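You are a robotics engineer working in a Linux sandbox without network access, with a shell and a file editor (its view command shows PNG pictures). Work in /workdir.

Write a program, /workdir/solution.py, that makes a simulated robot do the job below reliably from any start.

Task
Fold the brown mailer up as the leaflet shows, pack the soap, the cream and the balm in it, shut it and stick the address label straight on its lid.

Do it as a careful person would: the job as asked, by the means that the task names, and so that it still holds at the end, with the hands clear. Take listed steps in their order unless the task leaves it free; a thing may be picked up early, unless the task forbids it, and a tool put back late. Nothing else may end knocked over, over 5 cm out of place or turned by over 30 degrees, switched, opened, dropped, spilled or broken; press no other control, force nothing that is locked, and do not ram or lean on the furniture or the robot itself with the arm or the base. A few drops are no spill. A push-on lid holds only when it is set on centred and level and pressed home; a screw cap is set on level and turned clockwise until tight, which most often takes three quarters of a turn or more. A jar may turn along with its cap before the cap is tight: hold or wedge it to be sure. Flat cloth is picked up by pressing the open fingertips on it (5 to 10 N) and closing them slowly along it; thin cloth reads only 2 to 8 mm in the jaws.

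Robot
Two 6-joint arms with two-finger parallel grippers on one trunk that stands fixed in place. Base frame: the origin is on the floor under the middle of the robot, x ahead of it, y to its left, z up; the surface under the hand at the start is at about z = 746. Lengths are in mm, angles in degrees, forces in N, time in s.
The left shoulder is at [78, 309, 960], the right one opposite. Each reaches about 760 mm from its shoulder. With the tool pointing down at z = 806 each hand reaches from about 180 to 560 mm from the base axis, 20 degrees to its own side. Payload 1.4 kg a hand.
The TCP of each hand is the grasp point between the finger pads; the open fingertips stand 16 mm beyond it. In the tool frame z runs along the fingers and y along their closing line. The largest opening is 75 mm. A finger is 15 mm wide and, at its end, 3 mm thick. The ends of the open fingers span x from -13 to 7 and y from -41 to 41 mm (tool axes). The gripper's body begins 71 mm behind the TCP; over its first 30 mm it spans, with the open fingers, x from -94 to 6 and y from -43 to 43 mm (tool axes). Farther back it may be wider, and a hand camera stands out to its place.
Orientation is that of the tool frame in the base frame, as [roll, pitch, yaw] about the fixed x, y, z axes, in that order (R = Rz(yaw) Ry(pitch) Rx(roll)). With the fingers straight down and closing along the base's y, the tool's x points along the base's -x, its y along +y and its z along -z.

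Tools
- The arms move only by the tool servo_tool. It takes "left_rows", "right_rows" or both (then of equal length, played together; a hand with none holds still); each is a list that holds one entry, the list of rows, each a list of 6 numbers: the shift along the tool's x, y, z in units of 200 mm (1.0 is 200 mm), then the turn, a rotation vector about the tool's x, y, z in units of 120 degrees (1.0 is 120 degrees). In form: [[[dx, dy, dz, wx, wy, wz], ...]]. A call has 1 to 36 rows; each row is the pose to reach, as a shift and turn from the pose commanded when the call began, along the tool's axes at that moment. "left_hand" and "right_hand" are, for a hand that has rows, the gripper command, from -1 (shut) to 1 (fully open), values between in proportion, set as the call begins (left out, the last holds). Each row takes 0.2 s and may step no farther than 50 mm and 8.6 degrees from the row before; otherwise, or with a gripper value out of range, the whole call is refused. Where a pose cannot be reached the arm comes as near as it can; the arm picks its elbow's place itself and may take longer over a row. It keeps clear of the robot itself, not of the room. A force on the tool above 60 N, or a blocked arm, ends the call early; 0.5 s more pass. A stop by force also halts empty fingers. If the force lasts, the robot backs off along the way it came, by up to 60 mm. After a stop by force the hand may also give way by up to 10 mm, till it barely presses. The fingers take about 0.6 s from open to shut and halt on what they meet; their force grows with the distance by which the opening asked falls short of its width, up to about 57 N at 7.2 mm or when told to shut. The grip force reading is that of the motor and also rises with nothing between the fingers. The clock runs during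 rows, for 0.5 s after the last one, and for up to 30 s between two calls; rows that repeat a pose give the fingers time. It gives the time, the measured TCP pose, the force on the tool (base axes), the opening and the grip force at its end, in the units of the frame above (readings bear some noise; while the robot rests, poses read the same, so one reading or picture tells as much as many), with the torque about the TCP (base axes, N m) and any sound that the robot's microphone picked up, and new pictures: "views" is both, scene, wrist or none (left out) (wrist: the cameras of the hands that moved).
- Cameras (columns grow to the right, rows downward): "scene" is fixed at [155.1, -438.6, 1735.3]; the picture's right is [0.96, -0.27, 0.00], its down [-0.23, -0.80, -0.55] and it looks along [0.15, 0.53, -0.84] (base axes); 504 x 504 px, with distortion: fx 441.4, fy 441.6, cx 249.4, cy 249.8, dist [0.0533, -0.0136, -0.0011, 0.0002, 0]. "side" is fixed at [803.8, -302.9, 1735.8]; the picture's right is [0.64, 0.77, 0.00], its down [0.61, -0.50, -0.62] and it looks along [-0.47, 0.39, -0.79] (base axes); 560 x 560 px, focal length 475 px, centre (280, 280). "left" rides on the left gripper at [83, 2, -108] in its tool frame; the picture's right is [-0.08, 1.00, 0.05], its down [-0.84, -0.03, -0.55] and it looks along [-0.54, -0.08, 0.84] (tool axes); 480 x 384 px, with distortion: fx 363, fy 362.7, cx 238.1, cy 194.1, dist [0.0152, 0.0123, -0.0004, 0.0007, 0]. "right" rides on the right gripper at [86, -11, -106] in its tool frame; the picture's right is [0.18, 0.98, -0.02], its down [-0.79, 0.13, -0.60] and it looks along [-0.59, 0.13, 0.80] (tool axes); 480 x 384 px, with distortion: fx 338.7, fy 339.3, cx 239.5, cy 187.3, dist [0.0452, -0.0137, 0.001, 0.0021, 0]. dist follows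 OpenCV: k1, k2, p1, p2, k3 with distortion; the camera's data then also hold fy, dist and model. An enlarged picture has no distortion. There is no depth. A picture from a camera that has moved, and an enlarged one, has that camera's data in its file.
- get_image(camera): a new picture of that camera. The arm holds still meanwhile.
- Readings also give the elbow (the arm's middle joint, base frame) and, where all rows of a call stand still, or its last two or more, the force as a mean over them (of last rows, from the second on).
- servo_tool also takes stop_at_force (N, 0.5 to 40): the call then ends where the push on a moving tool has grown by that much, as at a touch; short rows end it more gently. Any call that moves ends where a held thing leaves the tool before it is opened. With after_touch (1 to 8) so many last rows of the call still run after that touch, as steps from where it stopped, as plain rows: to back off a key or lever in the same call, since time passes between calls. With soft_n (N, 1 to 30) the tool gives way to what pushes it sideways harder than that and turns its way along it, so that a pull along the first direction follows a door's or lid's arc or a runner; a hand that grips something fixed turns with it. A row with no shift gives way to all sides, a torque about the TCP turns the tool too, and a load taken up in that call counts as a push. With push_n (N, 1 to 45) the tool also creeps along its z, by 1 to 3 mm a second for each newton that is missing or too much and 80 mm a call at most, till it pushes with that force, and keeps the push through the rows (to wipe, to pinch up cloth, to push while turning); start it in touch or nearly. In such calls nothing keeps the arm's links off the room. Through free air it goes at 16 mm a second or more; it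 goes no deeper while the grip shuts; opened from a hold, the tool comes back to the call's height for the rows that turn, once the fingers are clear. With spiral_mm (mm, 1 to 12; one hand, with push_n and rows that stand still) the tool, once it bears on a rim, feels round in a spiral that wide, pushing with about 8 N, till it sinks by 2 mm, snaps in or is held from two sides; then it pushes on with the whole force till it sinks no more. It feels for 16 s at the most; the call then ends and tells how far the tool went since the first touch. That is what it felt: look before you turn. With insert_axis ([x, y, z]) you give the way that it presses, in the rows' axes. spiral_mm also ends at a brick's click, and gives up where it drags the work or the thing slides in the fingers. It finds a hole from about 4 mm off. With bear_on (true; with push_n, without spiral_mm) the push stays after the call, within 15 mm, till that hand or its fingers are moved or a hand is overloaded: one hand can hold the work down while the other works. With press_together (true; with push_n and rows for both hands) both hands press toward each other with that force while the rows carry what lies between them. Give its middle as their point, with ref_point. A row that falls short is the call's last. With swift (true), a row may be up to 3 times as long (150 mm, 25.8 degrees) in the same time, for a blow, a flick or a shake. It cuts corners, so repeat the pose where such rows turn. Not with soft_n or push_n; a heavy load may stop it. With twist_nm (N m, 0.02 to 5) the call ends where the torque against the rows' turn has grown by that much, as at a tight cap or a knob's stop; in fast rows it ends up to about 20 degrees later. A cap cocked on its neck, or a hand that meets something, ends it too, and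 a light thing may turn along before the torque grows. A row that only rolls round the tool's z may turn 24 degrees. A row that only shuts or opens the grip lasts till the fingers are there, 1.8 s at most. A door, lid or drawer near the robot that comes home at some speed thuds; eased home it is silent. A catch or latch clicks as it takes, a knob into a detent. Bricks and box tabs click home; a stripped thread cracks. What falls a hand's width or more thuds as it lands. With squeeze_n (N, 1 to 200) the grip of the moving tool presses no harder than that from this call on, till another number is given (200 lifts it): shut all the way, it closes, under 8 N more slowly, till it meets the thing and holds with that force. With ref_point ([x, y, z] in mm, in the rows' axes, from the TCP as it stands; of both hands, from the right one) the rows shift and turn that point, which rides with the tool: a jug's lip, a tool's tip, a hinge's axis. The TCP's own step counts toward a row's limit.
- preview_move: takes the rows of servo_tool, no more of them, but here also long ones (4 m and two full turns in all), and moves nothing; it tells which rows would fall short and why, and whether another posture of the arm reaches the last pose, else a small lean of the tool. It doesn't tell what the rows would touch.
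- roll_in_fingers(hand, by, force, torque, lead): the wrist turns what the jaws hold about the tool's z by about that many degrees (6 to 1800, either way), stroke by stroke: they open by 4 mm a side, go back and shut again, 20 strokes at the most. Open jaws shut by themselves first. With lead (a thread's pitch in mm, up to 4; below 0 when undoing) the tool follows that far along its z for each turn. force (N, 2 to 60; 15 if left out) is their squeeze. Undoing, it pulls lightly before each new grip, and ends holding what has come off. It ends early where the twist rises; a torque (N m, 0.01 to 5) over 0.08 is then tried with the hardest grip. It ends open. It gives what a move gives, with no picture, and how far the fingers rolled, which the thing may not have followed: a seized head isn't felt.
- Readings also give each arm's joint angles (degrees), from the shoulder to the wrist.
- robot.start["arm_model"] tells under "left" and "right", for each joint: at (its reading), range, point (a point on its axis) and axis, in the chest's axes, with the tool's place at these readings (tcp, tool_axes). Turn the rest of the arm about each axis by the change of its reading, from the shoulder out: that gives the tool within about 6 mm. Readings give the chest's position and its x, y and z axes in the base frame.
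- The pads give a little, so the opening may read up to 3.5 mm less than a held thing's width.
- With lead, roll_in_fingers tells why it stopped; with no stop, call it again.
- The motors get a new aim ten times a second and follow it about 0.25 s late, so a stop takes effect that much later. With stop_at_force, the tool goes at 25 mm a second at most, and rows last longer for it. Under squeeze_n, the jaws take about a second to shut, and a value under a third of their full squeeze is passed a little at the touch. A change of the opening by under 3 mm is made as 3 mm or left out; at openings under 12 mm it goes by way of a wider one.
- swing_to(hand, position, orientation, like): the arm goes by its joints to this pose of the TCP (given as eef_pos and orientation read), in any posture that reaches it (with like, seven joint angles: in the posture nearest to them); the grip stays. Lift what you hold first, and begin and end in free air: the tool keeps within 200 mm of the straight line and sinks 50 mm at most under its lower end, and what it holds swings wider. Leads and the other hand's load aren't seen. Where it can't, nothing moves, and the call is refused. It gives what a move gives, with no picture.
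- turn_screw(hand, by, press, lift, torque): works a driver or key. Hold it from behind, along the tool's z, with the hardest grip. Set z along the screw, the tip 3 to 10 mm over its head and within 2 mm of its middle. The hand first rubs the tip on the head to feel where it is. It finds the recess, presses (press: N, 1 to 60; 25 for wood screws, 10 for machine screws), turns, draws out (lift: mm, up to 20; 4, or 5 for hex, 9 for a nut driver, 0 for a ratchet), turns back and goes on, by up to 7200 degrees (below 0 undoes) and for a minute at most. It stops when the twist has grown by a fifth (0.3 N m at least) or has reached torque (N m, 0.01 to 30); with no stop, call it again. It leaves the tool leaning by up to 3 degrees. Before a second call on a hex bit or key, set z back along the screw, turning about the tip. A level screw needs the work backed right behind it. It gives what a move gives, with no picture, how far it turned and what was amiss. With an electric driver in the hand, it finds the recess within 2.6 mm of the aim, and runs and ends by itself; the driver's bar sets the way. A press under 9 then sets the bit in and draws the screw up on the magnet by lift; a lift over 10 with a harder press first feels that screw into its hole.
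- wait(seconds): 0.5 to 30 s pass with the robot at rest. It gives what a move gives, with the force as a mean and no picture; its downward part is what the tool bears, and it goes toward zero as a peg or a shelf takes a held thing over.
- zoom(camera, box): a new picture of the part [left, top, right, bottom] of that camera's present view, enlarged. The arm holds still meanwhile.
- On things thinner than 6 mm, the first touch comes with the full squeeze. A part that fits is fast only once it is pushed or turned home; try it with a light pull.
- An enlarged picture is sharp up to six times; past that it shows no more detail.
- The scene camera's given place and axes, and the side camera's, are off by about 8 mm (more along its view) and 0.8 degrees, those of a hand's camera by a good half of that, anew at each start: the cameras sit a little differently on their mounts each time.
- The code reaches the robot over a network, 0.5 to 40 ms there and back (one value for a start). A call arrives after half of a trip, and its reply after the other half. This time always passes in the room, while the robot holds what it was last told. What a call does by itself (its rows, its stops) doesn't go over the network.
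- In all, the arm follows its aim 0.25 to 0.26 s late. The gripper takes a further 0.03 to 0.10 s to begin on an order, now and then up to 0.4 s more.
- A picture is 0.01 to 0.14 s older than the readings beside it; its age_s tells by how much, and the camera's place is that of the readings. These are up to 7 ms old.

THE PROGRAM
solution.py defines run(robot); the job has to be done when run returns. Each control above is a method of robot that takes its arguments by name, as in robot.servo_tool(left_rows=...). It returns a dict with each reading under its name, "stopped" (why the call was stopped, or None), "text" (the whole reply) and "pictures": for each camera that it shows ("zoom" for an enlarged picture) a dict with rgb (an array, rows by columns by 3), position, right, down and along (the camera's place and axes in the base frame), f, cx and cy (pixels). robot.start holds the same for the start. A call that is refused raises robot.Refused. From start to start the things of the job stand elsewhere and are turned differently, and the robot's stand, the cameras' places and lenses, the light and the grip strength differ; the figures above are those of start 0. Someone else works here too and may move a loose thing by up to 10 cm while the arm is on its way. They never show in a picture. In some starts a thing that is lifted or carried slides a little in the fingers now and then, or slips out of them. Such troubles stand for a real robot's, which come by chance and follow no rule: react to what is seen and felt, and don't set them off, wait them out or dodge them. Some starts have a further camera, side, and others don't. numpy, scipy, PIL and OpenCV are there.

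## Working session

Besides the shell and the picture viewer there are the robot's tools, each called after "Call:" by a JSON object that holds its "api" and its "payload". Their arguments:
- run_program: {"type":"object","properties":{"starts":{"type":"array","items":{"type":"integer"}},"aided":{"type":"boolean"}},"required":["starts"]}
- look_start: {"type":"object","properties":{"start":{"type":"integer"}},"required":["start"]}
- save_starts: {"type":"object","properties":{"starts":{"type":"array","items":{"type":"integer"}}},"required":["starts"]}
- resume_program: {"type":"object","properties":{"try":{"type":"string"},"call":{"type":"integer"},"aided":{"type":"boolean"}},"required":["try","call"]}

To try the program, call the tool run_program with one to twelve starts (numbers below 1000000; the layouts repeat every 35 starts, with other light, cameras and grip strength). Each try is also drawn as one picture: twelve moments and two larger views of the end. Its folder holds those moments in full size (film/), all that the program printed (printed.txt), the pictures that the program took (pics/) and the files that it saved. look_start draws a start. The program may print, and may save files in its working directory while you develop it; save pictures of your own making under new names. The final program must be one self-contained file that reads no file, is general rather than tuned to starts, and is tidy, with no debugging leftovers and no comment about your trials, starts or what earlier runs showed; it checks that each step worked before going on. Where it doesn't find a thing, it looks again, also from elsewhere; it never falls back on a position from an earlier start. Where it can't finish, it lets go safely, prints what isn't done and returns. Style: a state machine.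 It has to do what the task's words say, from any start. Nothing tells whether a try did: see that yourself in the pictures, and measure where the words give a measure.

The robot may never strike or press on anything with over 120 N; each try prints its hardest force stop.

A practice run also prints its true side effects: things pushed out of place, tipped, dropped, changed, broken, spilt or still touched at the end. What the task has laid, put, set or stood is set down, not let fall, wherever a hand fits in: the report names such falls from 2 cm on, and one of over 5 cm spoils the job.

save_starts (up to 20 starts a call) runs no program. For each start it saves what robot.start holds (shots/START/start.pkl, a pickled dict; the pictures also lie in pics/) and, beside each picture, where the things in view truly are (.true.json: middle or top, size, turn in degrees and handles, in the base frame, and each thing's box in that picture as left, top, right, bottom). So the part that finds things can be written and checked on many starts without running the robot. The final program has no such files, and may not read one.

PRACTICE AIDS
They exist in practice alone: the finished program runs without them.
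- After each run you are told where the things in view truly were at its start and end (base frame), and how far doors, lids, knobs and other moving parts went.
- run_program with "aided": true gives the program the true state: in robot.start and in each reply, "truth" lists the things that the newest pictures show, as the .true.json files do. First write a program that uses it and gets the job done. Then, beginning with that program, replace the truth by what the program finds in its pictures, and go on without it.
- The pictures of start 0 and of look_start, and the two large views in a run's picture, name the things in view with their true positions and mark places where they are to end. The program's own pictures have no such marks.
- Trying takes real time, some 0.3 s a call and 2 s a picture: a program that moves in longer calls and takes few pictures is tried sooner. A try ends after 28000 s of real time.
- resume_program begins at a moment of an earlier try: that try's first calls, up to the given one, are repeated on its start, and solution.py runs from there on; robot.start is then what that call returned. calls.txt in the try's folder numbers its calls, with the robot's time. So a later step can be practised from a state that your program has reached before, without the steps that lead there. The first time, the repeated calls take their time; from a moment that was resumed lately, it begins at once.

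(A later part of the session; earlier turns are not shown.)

```bash
cd /workdir && export OMP_NUM_THREADS=1; python3 - <<'EOF'
import sys; sys.path.insert(0,'tools')
from ed import *
sub('g_sight','''    # Closing the picture over 4 mm wipes out the print, and the floor on it all edges between darker things.
''','''    # Closing the picture over 4 mm wipes out the print.
''')
sub('g_sight','np.maximum(np.exp(light) - 2 * yellow, 1.6)','np.exp(light) - 2 * yellow')
sub('g_sight','''view.pose) - found) * across).sum(1),
                np.clip(strength - 0.4, 0, 1))''','''view.pose) - found) * across).sum(1),
                np.clip(strength - 0.4, 0, 1) * (sample(cv2.blur(yellow, (3, 3)), found - 4 * across) < -0.12))''')
EOF
python3 tools/labfit.py h 089 093 098 2>&1 | cut -c1-200;  python3 tools/labfit.py fl 089 093 098 2>&1 | sed 's/ ([-0-9]*,[-0-9]*)[0-9a-f]*//g; s/  */ /g' | cut -c1-200
```

```text
198 h [ 2.4 -0.7 -2.6] (2,-3)fbbc
204 h [ 7.2  2.8 -1.6] (7,-2)f7f8
206 h [ 1.1 -1.2 -2.2] (1,-2)f6ff (1,-2)f7ff
207 h None (-1,0)0110 (14,0)0100 | h None (0,0)0120 (14,0)0100 | h [ 0.9 -1.7 -1.8] (1,-2)f9cc
208 h [ 1.1  1.5 -2.7] (1,-3)fabb
210 h [-1.1  1.4 -2.4] (-1,-2)f8ca
211 h [ 7.5  3.  -4.3] (7,-4)fac7 (8,-4)fac7
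212 h [ 1.1 -1.8 -3.7] (1,-4)babc (15,1)058d
214 h [ 1.  -1.1 -4.2] (1,-4)f89c
215 h [ 1.7 -0.3 -5. ] (2,-5)f8c8
216 h [ 3.5  2.8 -4.5] (4,-4)f6ac
217 h [ 9.3  2.3 -4.9] (9,-5)f9fa
218 h [ 2.7 -0.2 -1.1] (3,-1)89fb (48,0)6007
219 h [ 3.8 -1.5 -2.9] (4,-3)caac
220 h [ 1.9  2.8 -3.7] (2,-4)f9c9
222 h [ 2.5  2.9 -2.1] (3,-2)f5ad | h [ 2.5  2.9 -2. ] (2,-2)f6ad
223 h [ 2.9 -4.1  0.7] (3,1)faac
224 h [2.  2.  0.4] (2,0)f89c
225 h [-1.7  2.  -2.9] (-2,-3)f0ac (15,-3)078c
226 h [ 7.9  1.3 -3.4] (8,-3)f8c8 (292,0)2111
227 h [ 0.7  0.5 -3.2] (1,-3)8bfc (1,-3)8bfd
228 h [ 4.2  2.8 -2.6] (4,-3)f9ba
229 h [ 3.9  3.6 -5.6] (4,-6)f77b
231 h [ 8.8  0.6 -1.5] (9,-1)f99c
198 f [ 494. -314.1 -0.7] | f [ 495. -313.5 -2. ] | l [ 2.4 -0.3 1.3] | l [ 2.9 -0.3 1.5]
204 f [ 394.3 -498.2 -0.3] | f [ 396. -498.8 -1.6] | l [ 0.4 -1. 2.2] | l [ 1.5 -2.2 2.4]
206 f [ 391.7 -368. -0. ] | f [ 393. -368.3 -1. ] | f [ 393.2 -368. -0.9] | l [ 1.3 -0.2 1. ] | l [1.3 1.1 1.2]
207 f [ 492. -449.3 -1.1] | f [ 493.7 -449.6 -1.2] | f [ 493.7 -452.9 -1.7] | l [-0.3 -1.9 -0.4] | l [ 1.2 -2.3 -0. ]
208 f [ 489.7 -330.5 1.3] | f [ 490.7 -330.6 -0.3] | l [ 1.6 -0. 0.1] | l [ 5.9 -0.7 0.2]
210 f [ 351.5 -274.5 1.5] | f [ 351.5 -274.6 1. ] | l [-0.5 -0.3 1.4] | l [-0.5 0.6 1.7]
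211 f [ 348.6 -354.8 -1.4] | f [ 348.8 -353.5 -1.3] | l [-0.3 -3.1 1.3] | l [ 0.6 -2.1 0.4]
212 f [ 337.1 -485.3 -0.9] | f [ 338.6 -485.5 -1.2] | f [ 338.7 -485.9 -0.7] | l [ 1.2 -1.7 0.7] | l [2.4 0.5 0.8]
214 f [ 403. -358.2 0.9] | f [ 403.4 -357.8 0.9] | l [ 5.3 -1.1 0.7] | l [ 7.3 -1.2 1.1]
215 f [ 461.6 -363.6 0.4] | f [ 462.7 -364.3 -0.7] | l [-1. 0.7 1. ] | l [1. 0.6 1.1]
216 f [ 480.1 -372.5 3. ] | f [ 482.3 -372. 0.9] | l [1.1 1.2 2.2] | l [3.8 0.7 2.7]
217 f [ 413.6 -363.3 0.3] | f [ 414.3 -364.4 -1. ] | f [ 415.1 -364.4 0.2] | l [-4. -2.2 1. ] | l [-2.7 -0.6 1.1]
218 f [ 335.3 -446.8 -1.3] | f [ 334.6 -446.2 -1.9] | f [ 334.5 -446.2 -0.4] | l [ 3.3 -0.9 1.7] | l [ 4.2 -1.1 0.8]
219 f [ 368. -457.6 -0.3] | f [ 370.5 -457.2 -0.4] | f [ 370.2 -457.6 0.1] | l [ 3.2 -1.9 0.7] | l [ 4.7 -0.1 0.9]
220 f [ 478.8 -325.6 2.6] | f [ 479.8 -325.8 -0.1] | l [ 0.2 -0.3 1.4] | l [3. 1.1 1.6]
222 f [ 500.7 -426.6 2.3] | f [ 501.4 -427.1 0.3] | l [3.1 1. 1.4] | l [5.7 0.1 1.2]
223 f [ 405.8 -417.2 3. ] | f [ 406.4 -417.4 0.7] | f [ 406.3 -417.5 0.3] | l [ 2.1 -2. 3. ] | l [ 2.2 -1.8 3.1]
224 f [ 372.5 -447.3 0.6] | f [ 373.9 -447.9 0.2] | l [ 2.5 -0.2 0.4] | l [3. 0.2 0.5]
225 f [ 458.8 -434.8 1.8] | f [ 460.3 -435.2 0.6] | l [18.9 -3.6 2.1] | l [19.8 -3.7 0.2]
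226 f [ 394.6 -331.3 -1.3] | f [ 395.6 -332.2 -1.6] | l [ 1.7 -0.4 0.2] | l [ 3.2 -0.1 0.5]
227 f [ 385.8 -452.1 -1.5] | f [ 386.3 -453.7 -1.9] | f [ 386.6 -451.9 -0.8] | l [-0.4 -0.3 0.6] | l [ 1.2 -0.2 1.3]
228 f [ 385.6 -371. -0.1] | f [ 387.6 -370.8 -1.5] | l [0.4 0.8 0.5] | l [3. 0.5 1.3]
229 f [ 310.5 -427. 1.3] | f [ 310.2 -427.9 1.3] | f [ 310.5 -428.3 -0. ] | l [-0.2 3.1 1.5] | l [5.7 3.3 1.6]
231 f [ 311.2 -404.4 0.1] | f [ 312.3 -404.3 -0.4] | l [-3.5 -2.6 -0. ] | l [-2.6 -0.2 -0.3]
```

```bash
cd /workdir && export OMP_NUM_THREADS=1; python3 - <<'EOF'
import sys; sys.path.insert(0,'tools')
from ed import *
sub('m_label','''            label = fit_label(view, self.arms["left"].tint, sheet)
''','''            label = fit_label(view, self.arms["left"].tint, sheet, [sheet, sheet @ placed(14, 0, 0)])
''')
sub('m_label','''                slip = placed(*off[:2, 3], heading_of(off))
                slipped = steps_between(np.eye(4), slip, 7, 3) > 1
                return inv(pose) @ sheet @ inv(sheet @ slip) @ pose if slipped else np.eye(4)
''','''                askew = abs(off[1, 3]) > 6 or abs(heading_of(off)) > 2.5
                slip = placed(off[0, 3], askew * off[1, 3], askew * heading_of(off))
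                return inv(pose) @ sheet @ inv(sheet @ slip) @ pose
''')
sub('m_label','label = fit_label(view, self.arms["right"].tint, top)','label = fit_label(view, self.arms["right"].tint, top, [top])')
sub('k_lid','''        stages = [(lambda b, k=k: at(b, k), self.shape({"tuck": 114}), 26) for k in (0, 50)]
        lean, = self.choose(hand, [(b / 200, (b,)) for b in range(54, 87, 2)], stages, skip=[wing])''','''        stages = [(lambda b, k=k: at(b, k), self.shape({"tuck": 114}), 26) for k in (0, 50)]
        lean, = self.choose(hand, [(b / 200, (b,)) for b in range(70, 87, 2)], stages, skip=[wing])''')
EOF
cat > /tmp/w4.py <<'EOF'
import sys,glob,re; sys.path.insert(0,'/workdir/tools')
from ctx import ctx
for d in ('093_start219','093_start208','098_start220','098_start221','098_start222'):
    m=re.search(r'\[(\d+) \d+s\] == CHECKPOINT lid',open('/workdir/runs/'+d+'/notes.txt').read())
    g,job=ctx(d+'/ck_%s.pkl'%m[1],'Job'); globals().update(g); hand='left'; wing='left wing'; self=job
    print(d,job.place[:2,3],heading_of(job.place),{k:round(v) for k,v in job.angles.items() if 'wing' in k or k in('lid','back','tuck')})
    for b in (62,66,70,74,78,82):
        o=[]
        for along,out in ((44,37),(38,37),(32,33)):
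          p=self.on_wing(hand,b,self.angles[wing],along,out); 
          c,r,_=body_spheres(job.arms[hand],self.on_wing(hand,b,96,along,out),3)
          tk=[round((card_distance(c,job.place,job.shape({'tuck':t}),[n for n in PANELS if n!='tuck'])-r).min()) for t in (60,80,100,114)]
          c,r,_=body_spheres(job.arms[hand],p,26)
          ot=round((card_distance(c,job.place,job.angles,['tuck',wing])-r).min())
          o.append('q4 %.0f/%.0f tuck %s box %d'%(job.arms[hand].posture(p)[0][3],job.arms[hand].posture(backed(p,50))[0][3],tk,ot))
        print('  ',b,' | '.join(o))
print(PANELS['left wing'].outline-(LID_AT,WING_AT))
EOF
python3 /tmp/w4.py
```

```text
093_start219 [412.9  15.7] 0.660629128787091 {'back': 90, 'lid': 4, 'tuck': 43, 'left wing': 94, 'right wing': 93}
   62 q4 -38/-29 tuck [2, -3, -3, -1] box 31 | q4 -39/-30 tuck [-1, -3, -3, -2] box 27 | q4 -41/-33 tuck [-7, -4, -2, -3] box 21
   66 q4 -48/-39 tuck [7, 2, 0, 1] box 32 | q4 -49/-41 tuck [5, 3, 1, 1] box 27 | q4 -51/-43 tuck [1, 2, -1, 0] box 21
   70 q4 -58/-51 tuck [13, 6, 4, 3] box 32 | q4 -60/-53 tuck [11, 8, 5, 5] box 27 | q4 -61/-55 tuck [8, 6, 3, 3] box 21
   74 q4 -69/-65 tuck [18, 11, 8, 6] box 32 | q4 -71/-67 tuck [18, 13, 9, 8] box 26 | q4 -72/-69 tuck [15, 10, 7, 7] box 21
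   78 q4 -81/-80 tuck [24, 16, 11, 9] box 32 | q4 -82/-82 tuck [24, 19, 13, 11] box 26 | q4 -84/-83 tuck [22, 15, 12, 11] box 21
   82 q4 -93/-96 tuck [30, 22, 15, 12] box 32 | q4 -94/-97 tuck [31, 24, 18, 15] box 26 | q4 -95/-98 tuck [29, 20, 17, 15] box 20
093_start208 [414.2  22.4] 1.2792955391028462 {'back': 90, 'lid': 3, 'tuck': 44, 'left wing': 96, 'right wing': 96}
   62 q4 -30/-17 tuck [2, -3, -3, -1] box 31 | q4 -31/-19 tuck [-1, -3, -3, -2] box 29 | q4 -33/-22 tuck [-7, -4, -2, -3] box 23
   66 q4 -39/-27 tuck [7, 2, 0, 1] box 31 | q4 -40/-28 tuck [5, 3, 1, 1] box 28 | q4 -42/-31 tuck [1, 2, -1, 0] box 23
   70 q4 -49/-37 tuck [13, 6, 4, 3] box 32 | q4 -51/-39 tuck [11, 8, 5, 5] box 28 | q4 -52/-42 tuck [8, 6, 3, 3] box 22
   74 q4 -60/-50 tuck [18, 11, 8, 6] box 32 | q4 -62/-52 tuck [18, 13, 9, 8] box 28 | q4 -64/-55 tuck [15, 10, 7, 7] box 22
   78 q4 -72/-65 tuck [24, 16, 11, 9] box 32 | q4 -74/-67 tuck [24, 19, 13, 11] box 28 | q4 -76/-70 tuck [22, 15, 12, 11] box 22
   82 q4 -86/-82 tuck [30, 22, 15, 12] box 33 | q4 -87/-84 tuck [31, 24, 18, 15] box 28 | q4 -89/-86 tuck [29, 20, 17, 15] box 22
098_start220 [408.3  16.7] 0.09703571634730875 {'back': 89, 'lid': 3, 'tuck': 44, 'left wing': 92, 'right wing': 94}
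   62 q4 -35/-22 tuck [2, -3, -3, -1] box 32 | q4 -37/-24 tuck [-1, -3, -3, -2] box 29 | q4 -39/-27 tuck [-7, -4, -2, -3] box 23
   66 q4 -44/-32 tuck [7, 2, 0, 1] box 32 | q4 -46/-34 tuck [5, 3, 1, 1] box 28 | q4 -48/-37 tuck [1, 2, -1, 0] box 22
   70 q4 -55/-43 tuck [13, 6, 4, 3] box 33 | q4 -57/-45 tuck [11, 8, 5, 5] box 28 | q4 -59/-48 tuck [8, 6, 3, 3] box 22
   74 q4 -66/-56 tuck [18, 11, 8, 6] box 33 | q4 -68/-59 tuck [18, 13, 9, 8] box 28 | q4 -70/-62 tuck [15, 10, 7, 7] box 22
   78 q4 -79/-72 tuck [24, 16, 11, 9] box 34 | q4 -81/-74 tuck [24, 19, 13, 11] box 28 | q4 -83/-77 tuck [22, 15, 12, 11] box 22
   82 q4 -92/-90 tuck [30, 22, 15, 12] box 34 | q4 -94/-92 tuck [31, 24, 18, 15] box 28 | q4 -96/-94 tuck [29, 20, 17, 15] box 22
098_start221 [408.3  16.2] -0.6972870435355509 {'back': 89, 'lid': 2, 'tuck': 44, 'left wing': 96, 'right wing': 96}
   62 q4 -26/-11 tuck [2, -3, -3, -1] box 31 | q4 -27/-13 tuck [-1, -3, -3, -2] box 30 | q4 -29/-16 tuck [-7, -4, -2, -3] box 24
   66 q4 -34/-19 tuck [7, 2, 0, 1] box 31 | q4 -36/-21 tuck [5, 3, 1, 1] box 30 | q4 -39/-24 tuck [1, 2, -1, 0] box 24
   70 q4 -44/-29 tuck [13, 6, 4, 3] box 32 | q4 -46/-31 tuck [11, 8, 5, 5] box 29 | q4 -49/-35 tuck [8, 6, 3, 3] box 23
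   74 q4 -56/-42 tuck [18, 11, 8, 6] box 32 | q4 -58/-44 tuck [18, 13, 9, 8] box 29 | q4 -60/-47 tuck [15, 10, 7, 7] box 23
   78 q4 -69/-57 tuck [24, 16, 11, 9] box 33 | q4 -71/-59 tuck [24, 19, 13, 11] box 29 | q4 -73/-62 tuck [22, 15, 12, 11] box 23
   82 q4 -83/-75 tuck [30, 22, 15, 12] box 33 | q4 -85/-77 tuck [31, 24, 18, 15] box 29 | q4 -87/-80 tuck [29, 20, 17, 15] box 23
098_start222 [409.1  13.2] -0.42123574942814873 {'back': 89, 'lid': 2, 'tuck': 44, 'left wing': 97, 'right wing': 97}
   62 q4 -23/-14 tuck [2, -3, -3, -1] box 30 | q4 -25/-15 tuck [-1, -3, -3, -2] box 29 | q4 -26/-17 tuck [-7, -4, -2, -3] box 24
   66 q4 -32/-23 tuck [7, 2, 0, 1] box 31 | q4 -33/-25 tuck [5, 3, 1, 1] box 29 | q4 -35/-27 tuck [1, 2, -1, 0] box 23
   70 q4 -41/-33 tuck [13, 6, 4, 3] box 31 | q4 -43/-35 tuck [11, 8, 5, 5] box 29 | q4 -45/-37 tuck [8, 6, 3, 3] box 23
   74 q4 -52/-45 tuck [18, 11, 8, 6] box 32 | q4 -53/-47 tuck [18, 13, 9, 8] box 29 | q4 -55/-49 tuck [15, 10, 7, 7] box 23
   78 q4 -63/-58 tuck [24, 16, 11, 9] box 32 | q4 -65/-60 tuck [24, 19, 13, 11] box 29 | q4 -66/-62 tuck [22, 15, 12, 11] box 23
   82 q4 -75/-73 tuck [30, 22, 15, 12] box 33 | q4 -76/-75 tuck [31, 24, 18, 15] box 28 | q4 -77/-77 tuck [29, 20, 17, 15] box 23
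[[  2.    0. ]
 [  4.5  11.3]
 [ 11.2  23.3]
 [ 21.8  35.5]
 [ 34.3  45.5]
 [ 48.5  54.4]
 [ 83.5  54.4]
 [101.8   0. ]]
```

```bash
cd /workdir && export OMP_NUM_THREADS=1; cat > /tmp/w3.py <<'EOF'
import sys,glob,re; sys.path.insert(0,'/workdir/tools')
from ctx import ctx
for d in sorted(glob.glob('/workdir/runs/09[38]*')):
    m=re.search(r'\[(\d+) \d+s\] == CHECKPOINT lid',open(d+'/notes.txt').read())
    if not m: continue
    g,job=ctx(d.split('/')[-1]+'/ck_%s.pkl'%m[1],'Job'); globals().update(g)
    arm=job.arms['left']; P=job.box_place(210,0,15,55)
    print(d[-3:],[round(plate_gap(arm,arm.posture(P@inv(job.place)@backed(job.on_wing('left',78,95,44,37),k))[0],26)) for k in (0,32,50)],end='; ')
EOF
python3 /tmp/w3.py; sed -n 76,144p src/d_plan.py; sed -n 14,102p src/e_survey.py
```

```text
208 [36, 25, 14]; 210 [54, 35, 17]; 211 [53, 22, 4]; 212 [52, 33, 27]; 214 [45, 32, 14]; 215 [58, 40, 34]; 216 [38, 24, 16]; 217 [71, 51, 43]; 218 [62, 43, 36]; 219 [32, 13, 10]; 220 [36, 24, 5]; 221 [37, 10, -8]; 222 [60, 40, 33]; 223 [71, 52, 43]; 224 [53, 37, 29]; 225 [53, 37, 19]; 226 [58, 44, 33]; 227 [64, 47, 37]; 228 [56, 35, 27]; 229 [64, 43, 35]; 231 [44, 33, 20]; 

# How far (mm) a degree of each joint moves the hand.
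LEVER = vec(8, 8, 7, 4.5, 3.5, 2)


def joint_line(a, b):
    return np.linspace(a, b, 2 + int(np.linalg.norm((b - a) * LEVER) / 7))[1:]


def search_way(start, goal, free):
    """Corners of a free way in joint space, found by growing a tree from each end."""
    random = np.random.default_rng(0)
    trees = [[(start, None)], [(goal, None)]]

    def grow(tree, aim):
        i = int(np.argmin([np.linalg.norm((aim - q) * LEVER) for q, _ in tree]))
        line = joint_line(tree[i][0], aim)
        count = 0
        for first in range(0, len(line), 12):
            if count == first:
                count += int(np.cumprod(free(line[first:first + 12])).sum())
        if count > 2 or count == len(line):
            tree.append((line[-1 if count == len(line) else count - 2], i))
        return count == len(line)

    def branch(tree, i):
        return [] if i is None else [tree[i][0]] + branch(tree, tree[i][1])

    for turn in range(1500):
        near, far = trees[turn % 2], trees[1 - turn % 2]
        aim = near[random.integers(len(near))][0] + random.normal(size=6) * random.choice((20, 50, 110)) / LEVER
        if grow(near, aim) and grow(far, aim):
            way = branch(trees[0], -1)[::-1] + branch(trees[1], -1)[1:]
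            short = [0]
            while short[-1] < len(way) - 1:
                short.append(next(k for k in range(len(way) - 1, short[-1], -1)
                                  if k == short[-1] + 1 or free(joint_line(way[short[-1]], way[k])).all()))
            return [way[k] for k in short]
    return None


def leaning(heading, tilt, spin):
    """Tool axes with the wrist leant by tilt toward heading and the camera toward about spin (degrees)."""
    return rot(rot(EZ, heading) @ EY, tilt) @ rot(EZ, spin + 180) @ DOWN


def all_leanings():
    turns = []
    for tilt in range(0, 101, 11):
        count = max(1, round(32 * math.sin(math.radians(tilt))))
        turns += [leaning(360 * i / count, tilt, spin) for i in range(count) for spin in range(0, 360, 18)]
    return np.array(turns)


LEANINGS = all_leanings()
STANCES = np.array([leaning(spin, tilt, spin) for spin in range(0, 360, 10) for tilt in range(-30, 31, 10)])


def poses_at(points, turns, spot=TIP):
    """Tool poses with these axes that bring the tool's spot to the points."""
    poses = np.tile(np.eye(4), (len(turns), 1, 1))
    poses[:, :3, :3], poses[:, :3, 3] = turns, points - turns @ spot
    return poses


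def turn_between(a, b):
    """Angles (degrees) between each of the axes a and each of the axes b."""
    return np.degrees(np.arccos(np.clip((a.reshape(-1, 9) @ b.reshape(-1, 9).T - 1) / 2, -1, 1)))
        self.rig = Rig(robot)
        self.arms = self.rig.arms
        self.place = self.seen_place = None
        self.angles, self.seen_angles = dict.fromkeys(PANELS, 0.0), dict.fromkeys(PANELS, 0.0)
        self.walls, self.shaken, self.trusted = [], False, []
        self.obstacles = {}
        self.holds, self.grasp = {}, None
        self.goods, self.packed, self.burdens, self.label = {}, [], {}, None

    def boxes(self):
        """Place and half sizes of all that the hands keep clear of, the robot's own plate included."""
        left, right = (apply(arm.foot(arm.errors), arm.chain.points[0]) for arm in self.arms.values())
        x, y, z = (left + right) / 2
        turn = math.degrees(math.atan2(right[0] - left[0], left[1] - right[1]))
        return [(placed(x, y, turn, z - 74), vec(112, 424, 30)), *self.obstacles.values()]

    def room(self, hand, poses, opening=0.0):
        """Per pose, the room (mm) to the table, each thing on it, the other arm and the joints' ends.

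        The fingertips' room to the mailer is also given by itself, as they may stand astride a wall.
        """
        arm, mate = self.arms[hand], self.arms[other(hand)]
        centres, radii, margin = body_spheres(arm, poses, opening, True)
        theirs, their_radii, _ = body_spheres(mate, mate.pose, mate.opening)
        free = [centres[..., 2]] + [box_distance(centres, place, half) for place, half in self.boxes()]
        if self.place is not None:
            card = card_distance(centres, self.place, self.angles)
            free += [card, card + 100 * (radii > 4)]
        return np.stack([(f - radii).min(-1) for f in free]
                        + [6 * margin, sphere_gap(centres, radii, theirs, their_radii) - 22,
                           plate_gap(arm, arm.posture(poses)[0], opening)], -1)

    def route(self, hand, target, opening):
        """Row poses through free air to the target; it goes over or round what is in the way."""
        arm = self.arms[hand]
        start = arm.goal
        ends = np.minimum(12.0, self.room(hand, [start, target], opening) - 1.5)

        def spare(poses):
            away = np.array([np.linalg.norm(poses[:, :3, 3] - p[:3, 3], axis=1) for p in (start, target)])
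            need = np.minimum(12.0, np.min(ends[:, None] + 0.1 * np.maximum(away - 60, 0)[..., None], 0))
            return (self.room(hand, poses, opening) - need).min(-1)

        for height, back in ((0, 0), (50, 0), (100, 0), (0, 70), (160, 0), (130, 70), (220, 0), (200, 100), (280, 0)):
            exits = [backed(p, back) for p in (start, target)]
            over = [shifted(p, EZ * max(0, height - apply(p, TIP)[2])) for p in exits]
            stops = [start, *(self.within_reach(hand, p) for p in (exits[0], *over, exits[1])), target]
            path = [p for a, b in zip(stops, stops[1:]) if np.abs(gap(a, b)).max() > 0.05
                    for p in self.rig.sweep(hand, a, b)] or [target]
            fine = np.array([blend(a, b, s) for a, b in zip([start] + path, path) for s in (0.25, 0.5, 0.75, 1)])
            if spare(fine).min() >= 0:
                return path
        corners = search_way(*arm.posture([start, target])[0], lambda q: spare(arm.poses(q)) >= 0)
        note("search", hand, corners is not None and len(corners), ends.min(1), ends.argmin(1))  # TRACE
        if corners is None:
            raise Failure(f"there is no free way for the {hand} hand")
        path = [start]
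        for a, b in zip(corners, corners[1:]):
            leg = arm.poses(joint_line(a, b))
            for pose, after in zip(leg, leg[1:]):
                if steps_between(path[-1], after, 40, 7) > 1:
                    path.append(pose)
            path += [leg[-1]] * 2
        return path[1:-2] + [target]

    def within_reach(self, hand, pose):
        arm = self.arms[hand]
        for _ in range(6):
            q = arm.posture(pose)[0]
            if q[2] > 0:
                break
            pose = shifted(pose, 25 * unit((apply(arm.stand, arm.chain.points[0]) - pose[:3, 3]) * vec(1, 1, 0)))
        if arm.chain.margin(q) > 3:
            return pose
        return arm.true_pose(np.clip(q, arm.chain.low + 3, arm.chain.high - 3), 0.0)

    def go(self, hand, target, grip=None, then=(), speed=60):
        """Travel to the target, then on along straight lines through the poses in then."""
        arm = self.arms[hand]
        target = arm.relaxed(target, 2)
        path = self.route(hand, target, max(arm.opening, grip or 0))
        if grip is not None and grip < arm.opening - 6 and self.room(hand, arm.goal, 0).min() < 12:
            # The fingers may still be astride something: they shut once they are away from it.
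            self.rig.play({hand: path})
            path = [target] * 2
        if then:
            path += [target] + through(target, then, speed)
        self.rig.play({hand: path}, None if grip is None else {hand: grip})
```

```bash
cd /workdir && export OMP_NUM_THREADS=1; python3 - <<'EOF'
import sys; sys.path.insert(0,'tools')
from ed import *
sub('k_lid','''    def take_wing(self, hand, pose):
        self.go(hand, backed(pose, 50), 32, [pose])''','''    def take_wing(self, hand, pose, away):
        self.go(hand, backed(pose, away), 32, [pose])''')
sub('k_lid','''    def free_wing(self, hand):
        self.rig.grip(hand, 26, 2)
        self.rig.line(hand, [backed(self.arms[hand].goal, 50)])''','''    def free_wing(self, hand, away):
        self.rig.grip(hand, 26, 2)
        self.rig.line(hand, [backed(self.arms[hand].goal, away)])''')
sub('k_lid','self.take_wing(hand, self.on_wing(hand, lean, now))','self.take_wing(hand, self.on_wing(hand, lean, now), 50)')
sub('k_lid','self.free_wing(hand)','self.free_wing(hand, 50)')
sub('k_lid','self.free_wing(mate)','self.free_wing(mate, 34)')
between('k_lid','    def hold_lid(self','    def brace(','''    def below_tuck(self, hand, lean, angle, away=0.0):
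        return backed(self.on_wing(hand, lean, angle, 44, 37), away)

    def hold_lid(self, hand):
        """Grip the folded wing below the tuck's way, and turn it well in so that it will clear the side wall."""
        wing = hand + " wing"
        now = self.angles[wing]
        stages = [(lambda b, k=k: self.below_tuck(hand, b, now, k), self.shape({"tuck": 114}), 26) for k in (0, 34)]
        lean, = self.choose(hand, [(b / 200, (b,)) for b in range(72, 87, 2)], stages, skip=[wing])
        self.take_wing(hand, self.below_tuck(hand, lean, now), 34)
        self.angles[wing] = max(now, 96)
        self.rig.line(hand, [self.below_tuck(hand, lean, self.angles[wing])])

''')
sub('k_lid','''            extra[:] = np.clip(extra * (1, 1, 0.8) + 0.1 * lag, -3, 3)
''','''            if np.linalg.norm(lag) > 27:
                raise Failure("the lid does not go with the fingers")
            extra[:] = np.clip(extra * (1, 1, 0.8) + 0.1 * lag, -3, 3)
''')
sub('n_job','''        return self.box_place(210, 0, 15, 55)
''','''        """Far enough out for the left hand to come at the lid's wing from the front."""
        place, arm = self.box_place(210, 0, 15, 55), self.arms["left"]
        q = arm.posture(place @ inv(self.place) @ self.below_tuck("left", 78, 95, 34))[0]
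        return shifted(place, np.clip(28 - plate_gap(arm, q, 26), 0, 16) * EX)
''')
sub('n_job','''        elif steps_between(self.place, self.closing_place(), 22, 6) > 1:
            self.take_side("left")
''','''        elif self.place[0, 3] < 375 and not self.visits[self.state] % 2:
            self.slide(vec(-DEPTH - 9, 72, 28), -16 * EX, [placed(400, self.place[1, 3], 0)], (1, -1, 1))
        elif steps_between(self.place, self.closing_place(), 22, 6) > 1:
            self.take_side("left")
''')
sub('n_job',' and not self.visits[self.state] % 2:',' and self.visits[self.state] % 2:')
sub('f_moves','''        i, path, worst = total.argmin(), [], []
        for poses, _, before, strain in trail[::-1]:
            path.append(poses[i])
            worst.append(strain[i])  # TRACE
''','''        i, path = total.argmin(), []
        worst = []  # TRACE
        for poses, _, before in trail[::-1]:
            path.append(poses[i])
            worst.append(strains.pop()[i])  # TRACE
''')
sub('f_moves','''            trail.append((poses[good], q, before, strain[good]))
''','''            trail.append((poses[good], q, before))
            strains.append(strain[good])  # TRACE
''')
sub('f_moves','''        trail, total = [], None
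''','''        trail, total = [], None
        strains = []  # TRACE
''')
sub('c_rig','''reply[self.hand + "_contact_force"]), float)
''','''reply[self.hand + "_contact_force"]), float)  # TRACE
''')
EOF
sed -n 20,32p src/c_rig.py; sed -n 10,31p src/b_fit.py; grep -h "swing" runs/09[38]*/notes.txt | python3 -c "
import sys,re,numpy as np
v=sorted((round(np.linalg.norm([float(x) for x in re.search(r'lag \[(.*?)\]',l)[1].split()])),' '.join(l.split()[3:5])) for l in sys.stdin if 'lag [' in l); print(v[-32:])"
```

```text
class Failure(Exception):
    """A step that cannot be finished."""


def tool_pose(tip, pointing, front):
    """Tool pose with the fingertips at tip, the fingers along pointing and the camera toward front."""
    z = unit(np.asarray(pointing, float))
    y = unit(np.cross(z, front))
    return tip_pose(tip, np.c_[np.cross(y, z), y, z])


def tip_pose(tip, r):
    return frame(r, np.asarray(tip, float) - r @ TIP)
def mark_out():
    """Points along the cut edges and on both sides of each crease: place, outward normal, panel and crease."""
    rows = []
    for i, (name, p) in enumerate(PANELS.items()):
        rows += [(*place, *normal, i, -1) for place, normal in zip(p.places, p.normals)]
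        away = np.cross(EZ, p.axis)
        ends = (p.outline @ p.axis[:2])[np.abs((p.outline - p.point[:2]) @ away[:2]) < 0.5]
        for s in np.arange(ends.min() + 3, ends.max() - 2, 6.0) if i else ():
            place = p.point + s * p.axis
            rows += [(*place, *-away, i, i), (*place, *away, NAMES.index(p.parent or "bottom"), i)]
    rows = np.array(rows)
    return np.dstack([np.c_[rows[:, :3], np.ones(len(rows))], np.c_[rows[:, 3:6], np.zeros(len(rows))]]), *rows[:, 6:].T.astype(int)


def panel_map():
    """The number of the panel at each square millimetre round the flat blank."""
    numbers = np.full((601, 601), -1, np.int32)
    for i, p in enumerate(PANELS.values()):
        cv2.fillPoly(numbers, [np.round((p.outline + 300) * 8).astype(np.int32)], i, shift=3)
    return numbers


[(11, '111 68'), (11, '52 3'), (12, '100 70'), (12, '100 70'), (12, '100 73'), (12, '100 73'), (12, '104 16'), (13, '100 73'), (13, '100 86'), (14, '100 86'), (14, '64 1'), (15, '100 70'), (16, '100 70'), (19, '100 79'), (19, '100 86'), (19, '104 16'), (20, '100 79'), (20, '64 3'), (21, '100 86'), (23, '104 8'), (24, '77 1'), (25, '100 86'), (29, '77 3'), (31, '88 1'), (35, '104 8'), (36, '97 1'), (38, '104 1'), (38, '88 3'), (39, '106 1'), (43, '104 3'), (43, '97 3'), (45, '106 3')]
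```

```bash
cd /workdir && export OMP_NUM_THREADS=1; python3 - <<'EOF'
import sys; sys.path.insert(0,'tools')
from ed import *
sub('k_lid','''            if np.linalg.norm(lag) > 27:
''','''            if np.linalg.norm(lag) > 26 and lid < 60:
''')
between('c_rig','def tool_pose(','def tip_pose','')
sub('b_fit','for i, (name, p) in enumerate(PANELS.items()):\n        rows','for i, p in enumerate(PANELS.values()):\n        rows')
EOF
python3 tools/final.py /tmp/final.py; time tools/mm 11 20 22 23 24 25 26 27 28 29 30 32
```

```text
3122 lines; longest 139 over 130: 10
 wing right : q[ 17 31 102 19 32 -57] margin 30 plate 226 table 91 mate 113 lid 1 boxes [37, 153, 176, 78, 53, 419]
 stick : Traceback (most recent call last): | main(robot) | DEV['patience']=5; job=revive(Job,robot); job.run() | self.state = getattr(self, "state_" + self.state[0])(*self.state[1:]) | self
11 [ 6.9 400. 25. ] -> stick 
 stick : Traceback (most recent call last): | main(robot) | DEV['patience']=5; job=revive(Job,robot); job.run() | self.state = getattr(self, "state_" + self.state[0])(*self.state[1:]) | self
20 [ 13.2 385. 55. ] -> stick 
 wing right : q[ 17 31 102 18 32 -57] margin 30 plate 227 table 91 mate 113 lid 1 boxes [37, 111, 135, 21, 19, 522]
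 stick : Traceback (most recent call last): | main(robot) | DEV['patience']=5; job=revive(Job,robot); job.run() | self.state = getattr(self, "state_" + self.state[0])(*self.state[1:]) | self
22 [ 18.7 385. 80. ] -> stick 
 wing right : q[ 17 31 102 19 32 -57] margin 30 plate 227 table 91 mate 113 lid 1 boxes [37, 149, 230, 45, 52, 454]
 stick : Traceback (most recent call last): | main(robot) | DEV['patience']=5; job=revive(Job,robot); job.run() | self.state = getattr(self, "state_" + self.state[0])(*self.state[1:]) | self
23 [ 11.2 445. 35. ] -> stick 
 stick : Traceback (most recent call last): | main(robot) | DEV['patience']=5; job=revive(Job,robot); job.run() | self.state = getattr(self, "state_" + self.state[0])(*self.state[1:]) | self
24 [ 0.4 385. -60. ] -> stick 
 wing right : q[ 17 31 102 19 32 -57] margin 30 plate 227 table 91 mate 113 lid 1 boxes [37, 123, 135, 24, 19, 430]
 stick : Traceback (most recent call last): | main(robot) | DEV['patience']=5; job=revive(Job,robot); job.run() | self.state = getattr(self, "state_" + self.state[0])(*self.state[1:]) | self
25 [ 17.7 385. 80. ] -> stick 
 wing right : q[ 17 31 102 19 32 -57] margin 30 plate 227 table 91 mate 113 lid 1 boxes [37, 135, 157, 45, 30, 381]
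 stick : Traceback (most recent call last): | main(robot) | DEV['patience']=5; job=revive(Job,robot); job.run() | self.state = getattr(self, "state_" + self.state[0])(*self.state[1:]) | self
26 [ 11. 395. 50.] -> stick 
 stick : Traceback (most recent call last): | main(robot) | DEV['patience']=5; job=revive(Job,robot); job.run() | self.state = getattr(self, "state_" + self.state[0])(*self.state[1:]) | self
27 [ 0.4 400. -40. ] -> stick 
 wing right : q[ 20 32 101 13 34 -51] margin 32 plate 227 table 91 mate 116 lid 1 boxes [37, 116, 231, 35, 24, 418]
 stick : Traceback (most recent call last): | main(robot) | DEV['patience']=5; job=revive(Job,robot); job.run() | self.state = getattr(self, "state_" + self.state[0])(*self.state[1:]) | self
28 [ 29.8 435. 95. ] -> stick 
 stick : Traceback (most recent call last): | main(robot) | DEV['patience']=5; job=revive(Job,robot); job.run() | self.state = getattr(self, "state_" + self.state[0])(*self.state[1:]) | self
29 [ 0. 400. -60.] -> stick 
 wing right : q[ 17 31 102 19 32 -57] margin 30 plate 227 table 91 mate 113 lid 1 boxes [37, 157, 154, 86, 67, 369]
 stick : Traceback (most recent call last): | main(robot) | DEV['patience']=5; job=revive(Job,robot); job.run() | self.state = getattr(self, "state_" + self.state[0])(*self.state[1:]) | self
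30 [ 6.3 405. 20. ] -> stick 
 stick : Traceback (most recent call last): | main(robot) | DEV['patience']=5; job=revive(Job,robot); job.run() | self.state = getattr(self, "state_" + self.state[0])(*self.state[1:]) | self
32 [ 3.5 445. -60. ] -> stick 
real	2m39.363s
user	5m8.861s
sys	0m2.081s
```

```bash
cd /workdir && export OMP_NUM_THREADS=1; grep -h Traceback /tmp/mm_11.txt | tail -c 200; cat tools/mock.py | cut -c1-210 | tail -60
```

```text
() | slip = self.slip_of_label(sheet) | label = fit_label(view, self.arms["left"].tint, sheet, [sheet, sheet @ placed(14, 0, 0)]) | TypeError: <lambda>() takes 3 positional arguments but 4 were given
g={'__name__':'sol'}; exec(compile(open('/workdir/solution.py').read(),'solution.py','exec'),g)
def width():
    f=sys._getframe()
    while f:
        n=f.f_code.co_name
        if n in('take_side','roll_flap'): return 8.6
        if n=='take_label': return 0.3
        if n=='pick': return f.f_locals.get('width',30)
        f=f.f_back
    return 2
class R:
    Refused=RuntimeError
    def __init__(s,n):
        s.start=pickle.load(open(f'/workdir/shots/{n}/start.pkl','rb')); s.r={k:v for k,v in s.start.items() if k not in('pictures','arm_model')}; s.r['pictures']={}; s.first=True
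    def servo_tool(s,**k):
        job=g['DEV']['job']; n=0
        for h,a in job.arms.items():
            if s.first: s.r[h+'_grip_width']=a.opening
            if h+'_rows' in k:
                rows=np.array(k[h+'_rows'][0]); n=len(rows); assert n<=36
                rows=np.r_[np.zeros((1,6)),rows]; m=3 if k.get('swift') else 1
                assert np.linalg.norm(np.diff(rows[:,:3],axis=0),axis=1).max()*200<=50*m,'step'
                Q=Rotation.from_rotvec(rows[:,3:]*120,degrees=True); assert np.degrees((Q[:-1].inv()*Q[1:]).magnitude().max())<=8.6*m,'turn'
            T=a.chain.links(a.wanted)[0]; s.r[h+'_eef_pos']=list(T[:3,3]); s.r[h+'_orientation']=list(Rotation.from_matrix(T[:3,:3]).as_euler('xyz',degrees=True))
            s.r[h+'_joint angles']=list(np.insert(a.wanted,2,0))
            if h+'_hand' in k: s.r[h+'_grip_width']=max(width(),37.5*(k[h+'_hand']+1))
        s.first=False; s.r['clock']+=.2*n+.55
        return dict(s.r,**({'sound':'click, click'} if k.get('squeeze_n')==200 else {}))
    def preview_move(s,**k): print('p',end='',flush=True); return dict(text='')
    def wait(s,seconds): return dict(s.r)
    def get_image(s,camera): return dict(stopped=None,pictures={camera:s.start['pictures'][camera]})
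    def zoom(s,camera,box): return dict(stopped=None,pictures={'zoom':s.start['pictures'][camera]})
os.makedirs(D:='/tmp/mock/'+(sys.argv+['0'])[1],exist_ok=True); os.chdir(D)
g['MOCK']=True; g['Bench'].calibrate=lambda s,h:None
N=int(sys.argv[1]) if len(sys.argv)>1 else 0
import glob,json
T={t['name']:t for f in glob.glob(f'/workdir/shots/{N}/pics/*.true.json') for t in json.load(open(f))['things']}
P=lambda n,z,turn=0:g['placed'](*T[n]['centre'][:2],g['wrap'](T[n]['yaw']+turn),z)
def fb(s): s.place=P('brown mailer',0,90); return True
g['Bench'].find_blank=fb
g['fit_carton']=lambda v,t,n,*a:g['Block'](P(n,15),np.array(T[n]['size'])/2)
def fbd(v,cs):
    if 'order board' in T: return g['Block'](P('order board',0),np.r_[np.array(T['order board']['size'][:2])/2,2])
    a,b=(np.array(T[n]['centre'][:2]) for n in('soap','balm')); return g['Block'](g['placed'](*(a+b)/2,np.degrees(np.arctan2(*(a-b)[::-1]))),np.array([136,75,2.]))
g['fit_board']=fbd
g['fit_label']=lambda v,t,z:g['Block'](P('address label',75,90) if z[2,3]==75 else z@g['placed'](0,0,4*(z[2,3]>80)),g['LABEL'])
g['fit_leaflet']=lambda v,t,b:g['Block'](g['placed'](max(b+110,T['brown mailer']['centre'][0]+275,680)+100,0,0),np.array([100,300,220]))
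g['Sighting'].__init__=lambda s,v,d:None
g['Estimate'].fit=lambda s:(setattr(s,'sound',True),s)[1]; g['Estimate'].share=g['Estimate'].merit=lambda s:0.9
_li=g['Looker'].lies_inside
def li(s,n):
    if s.arms['left'].tint is None: s.arms['left'].tint=np.zeros(3)
    _li(s,n); return s.state[0]=='stow'
g['Looker'].lies_inside=li
_sl=g['Looker'].still_lies
def sl(s,n):
    if s.arms['left'].tint is None: s.arms['left'].tint=np.zeros(3)
    _sl(s,n); return True
g['Looker'].still_lies=sl
g['run'](R(N)); print(open('notes.txt').read())
```

```bash
cd /workdir && export OMP_NUM_THREADS=1; sed -i "s/g\['fit_label'\]=lambda v,t,z:/g['fit_label']=lambda v,t,z,k=():/" tools/mock.py; tools/mm 11 22; python3 tools/build.py exp/job.py; rm -rf src_099; cp -r src src_099; df -h /workdir | tail -1
```

```text
 wing right : q[ 17 31 102 19 32 -57] margin 30 plate 226 table 91 mate 113 lid 1 boxes [37, 153, 176, 78, 53, 419]
11 [ 6.9 400. 25. ] -> rub 
 wing right : q[ 17 31 102 18 32 -57] margin 30 plate 227 table 91 mate 113 lid 1 boxes [37, 111, 135, 21, 19, 522]
22 [ 18.7 385. 80. ] -> rub 
/dev/vda        252G   14G   68G  17% /
```

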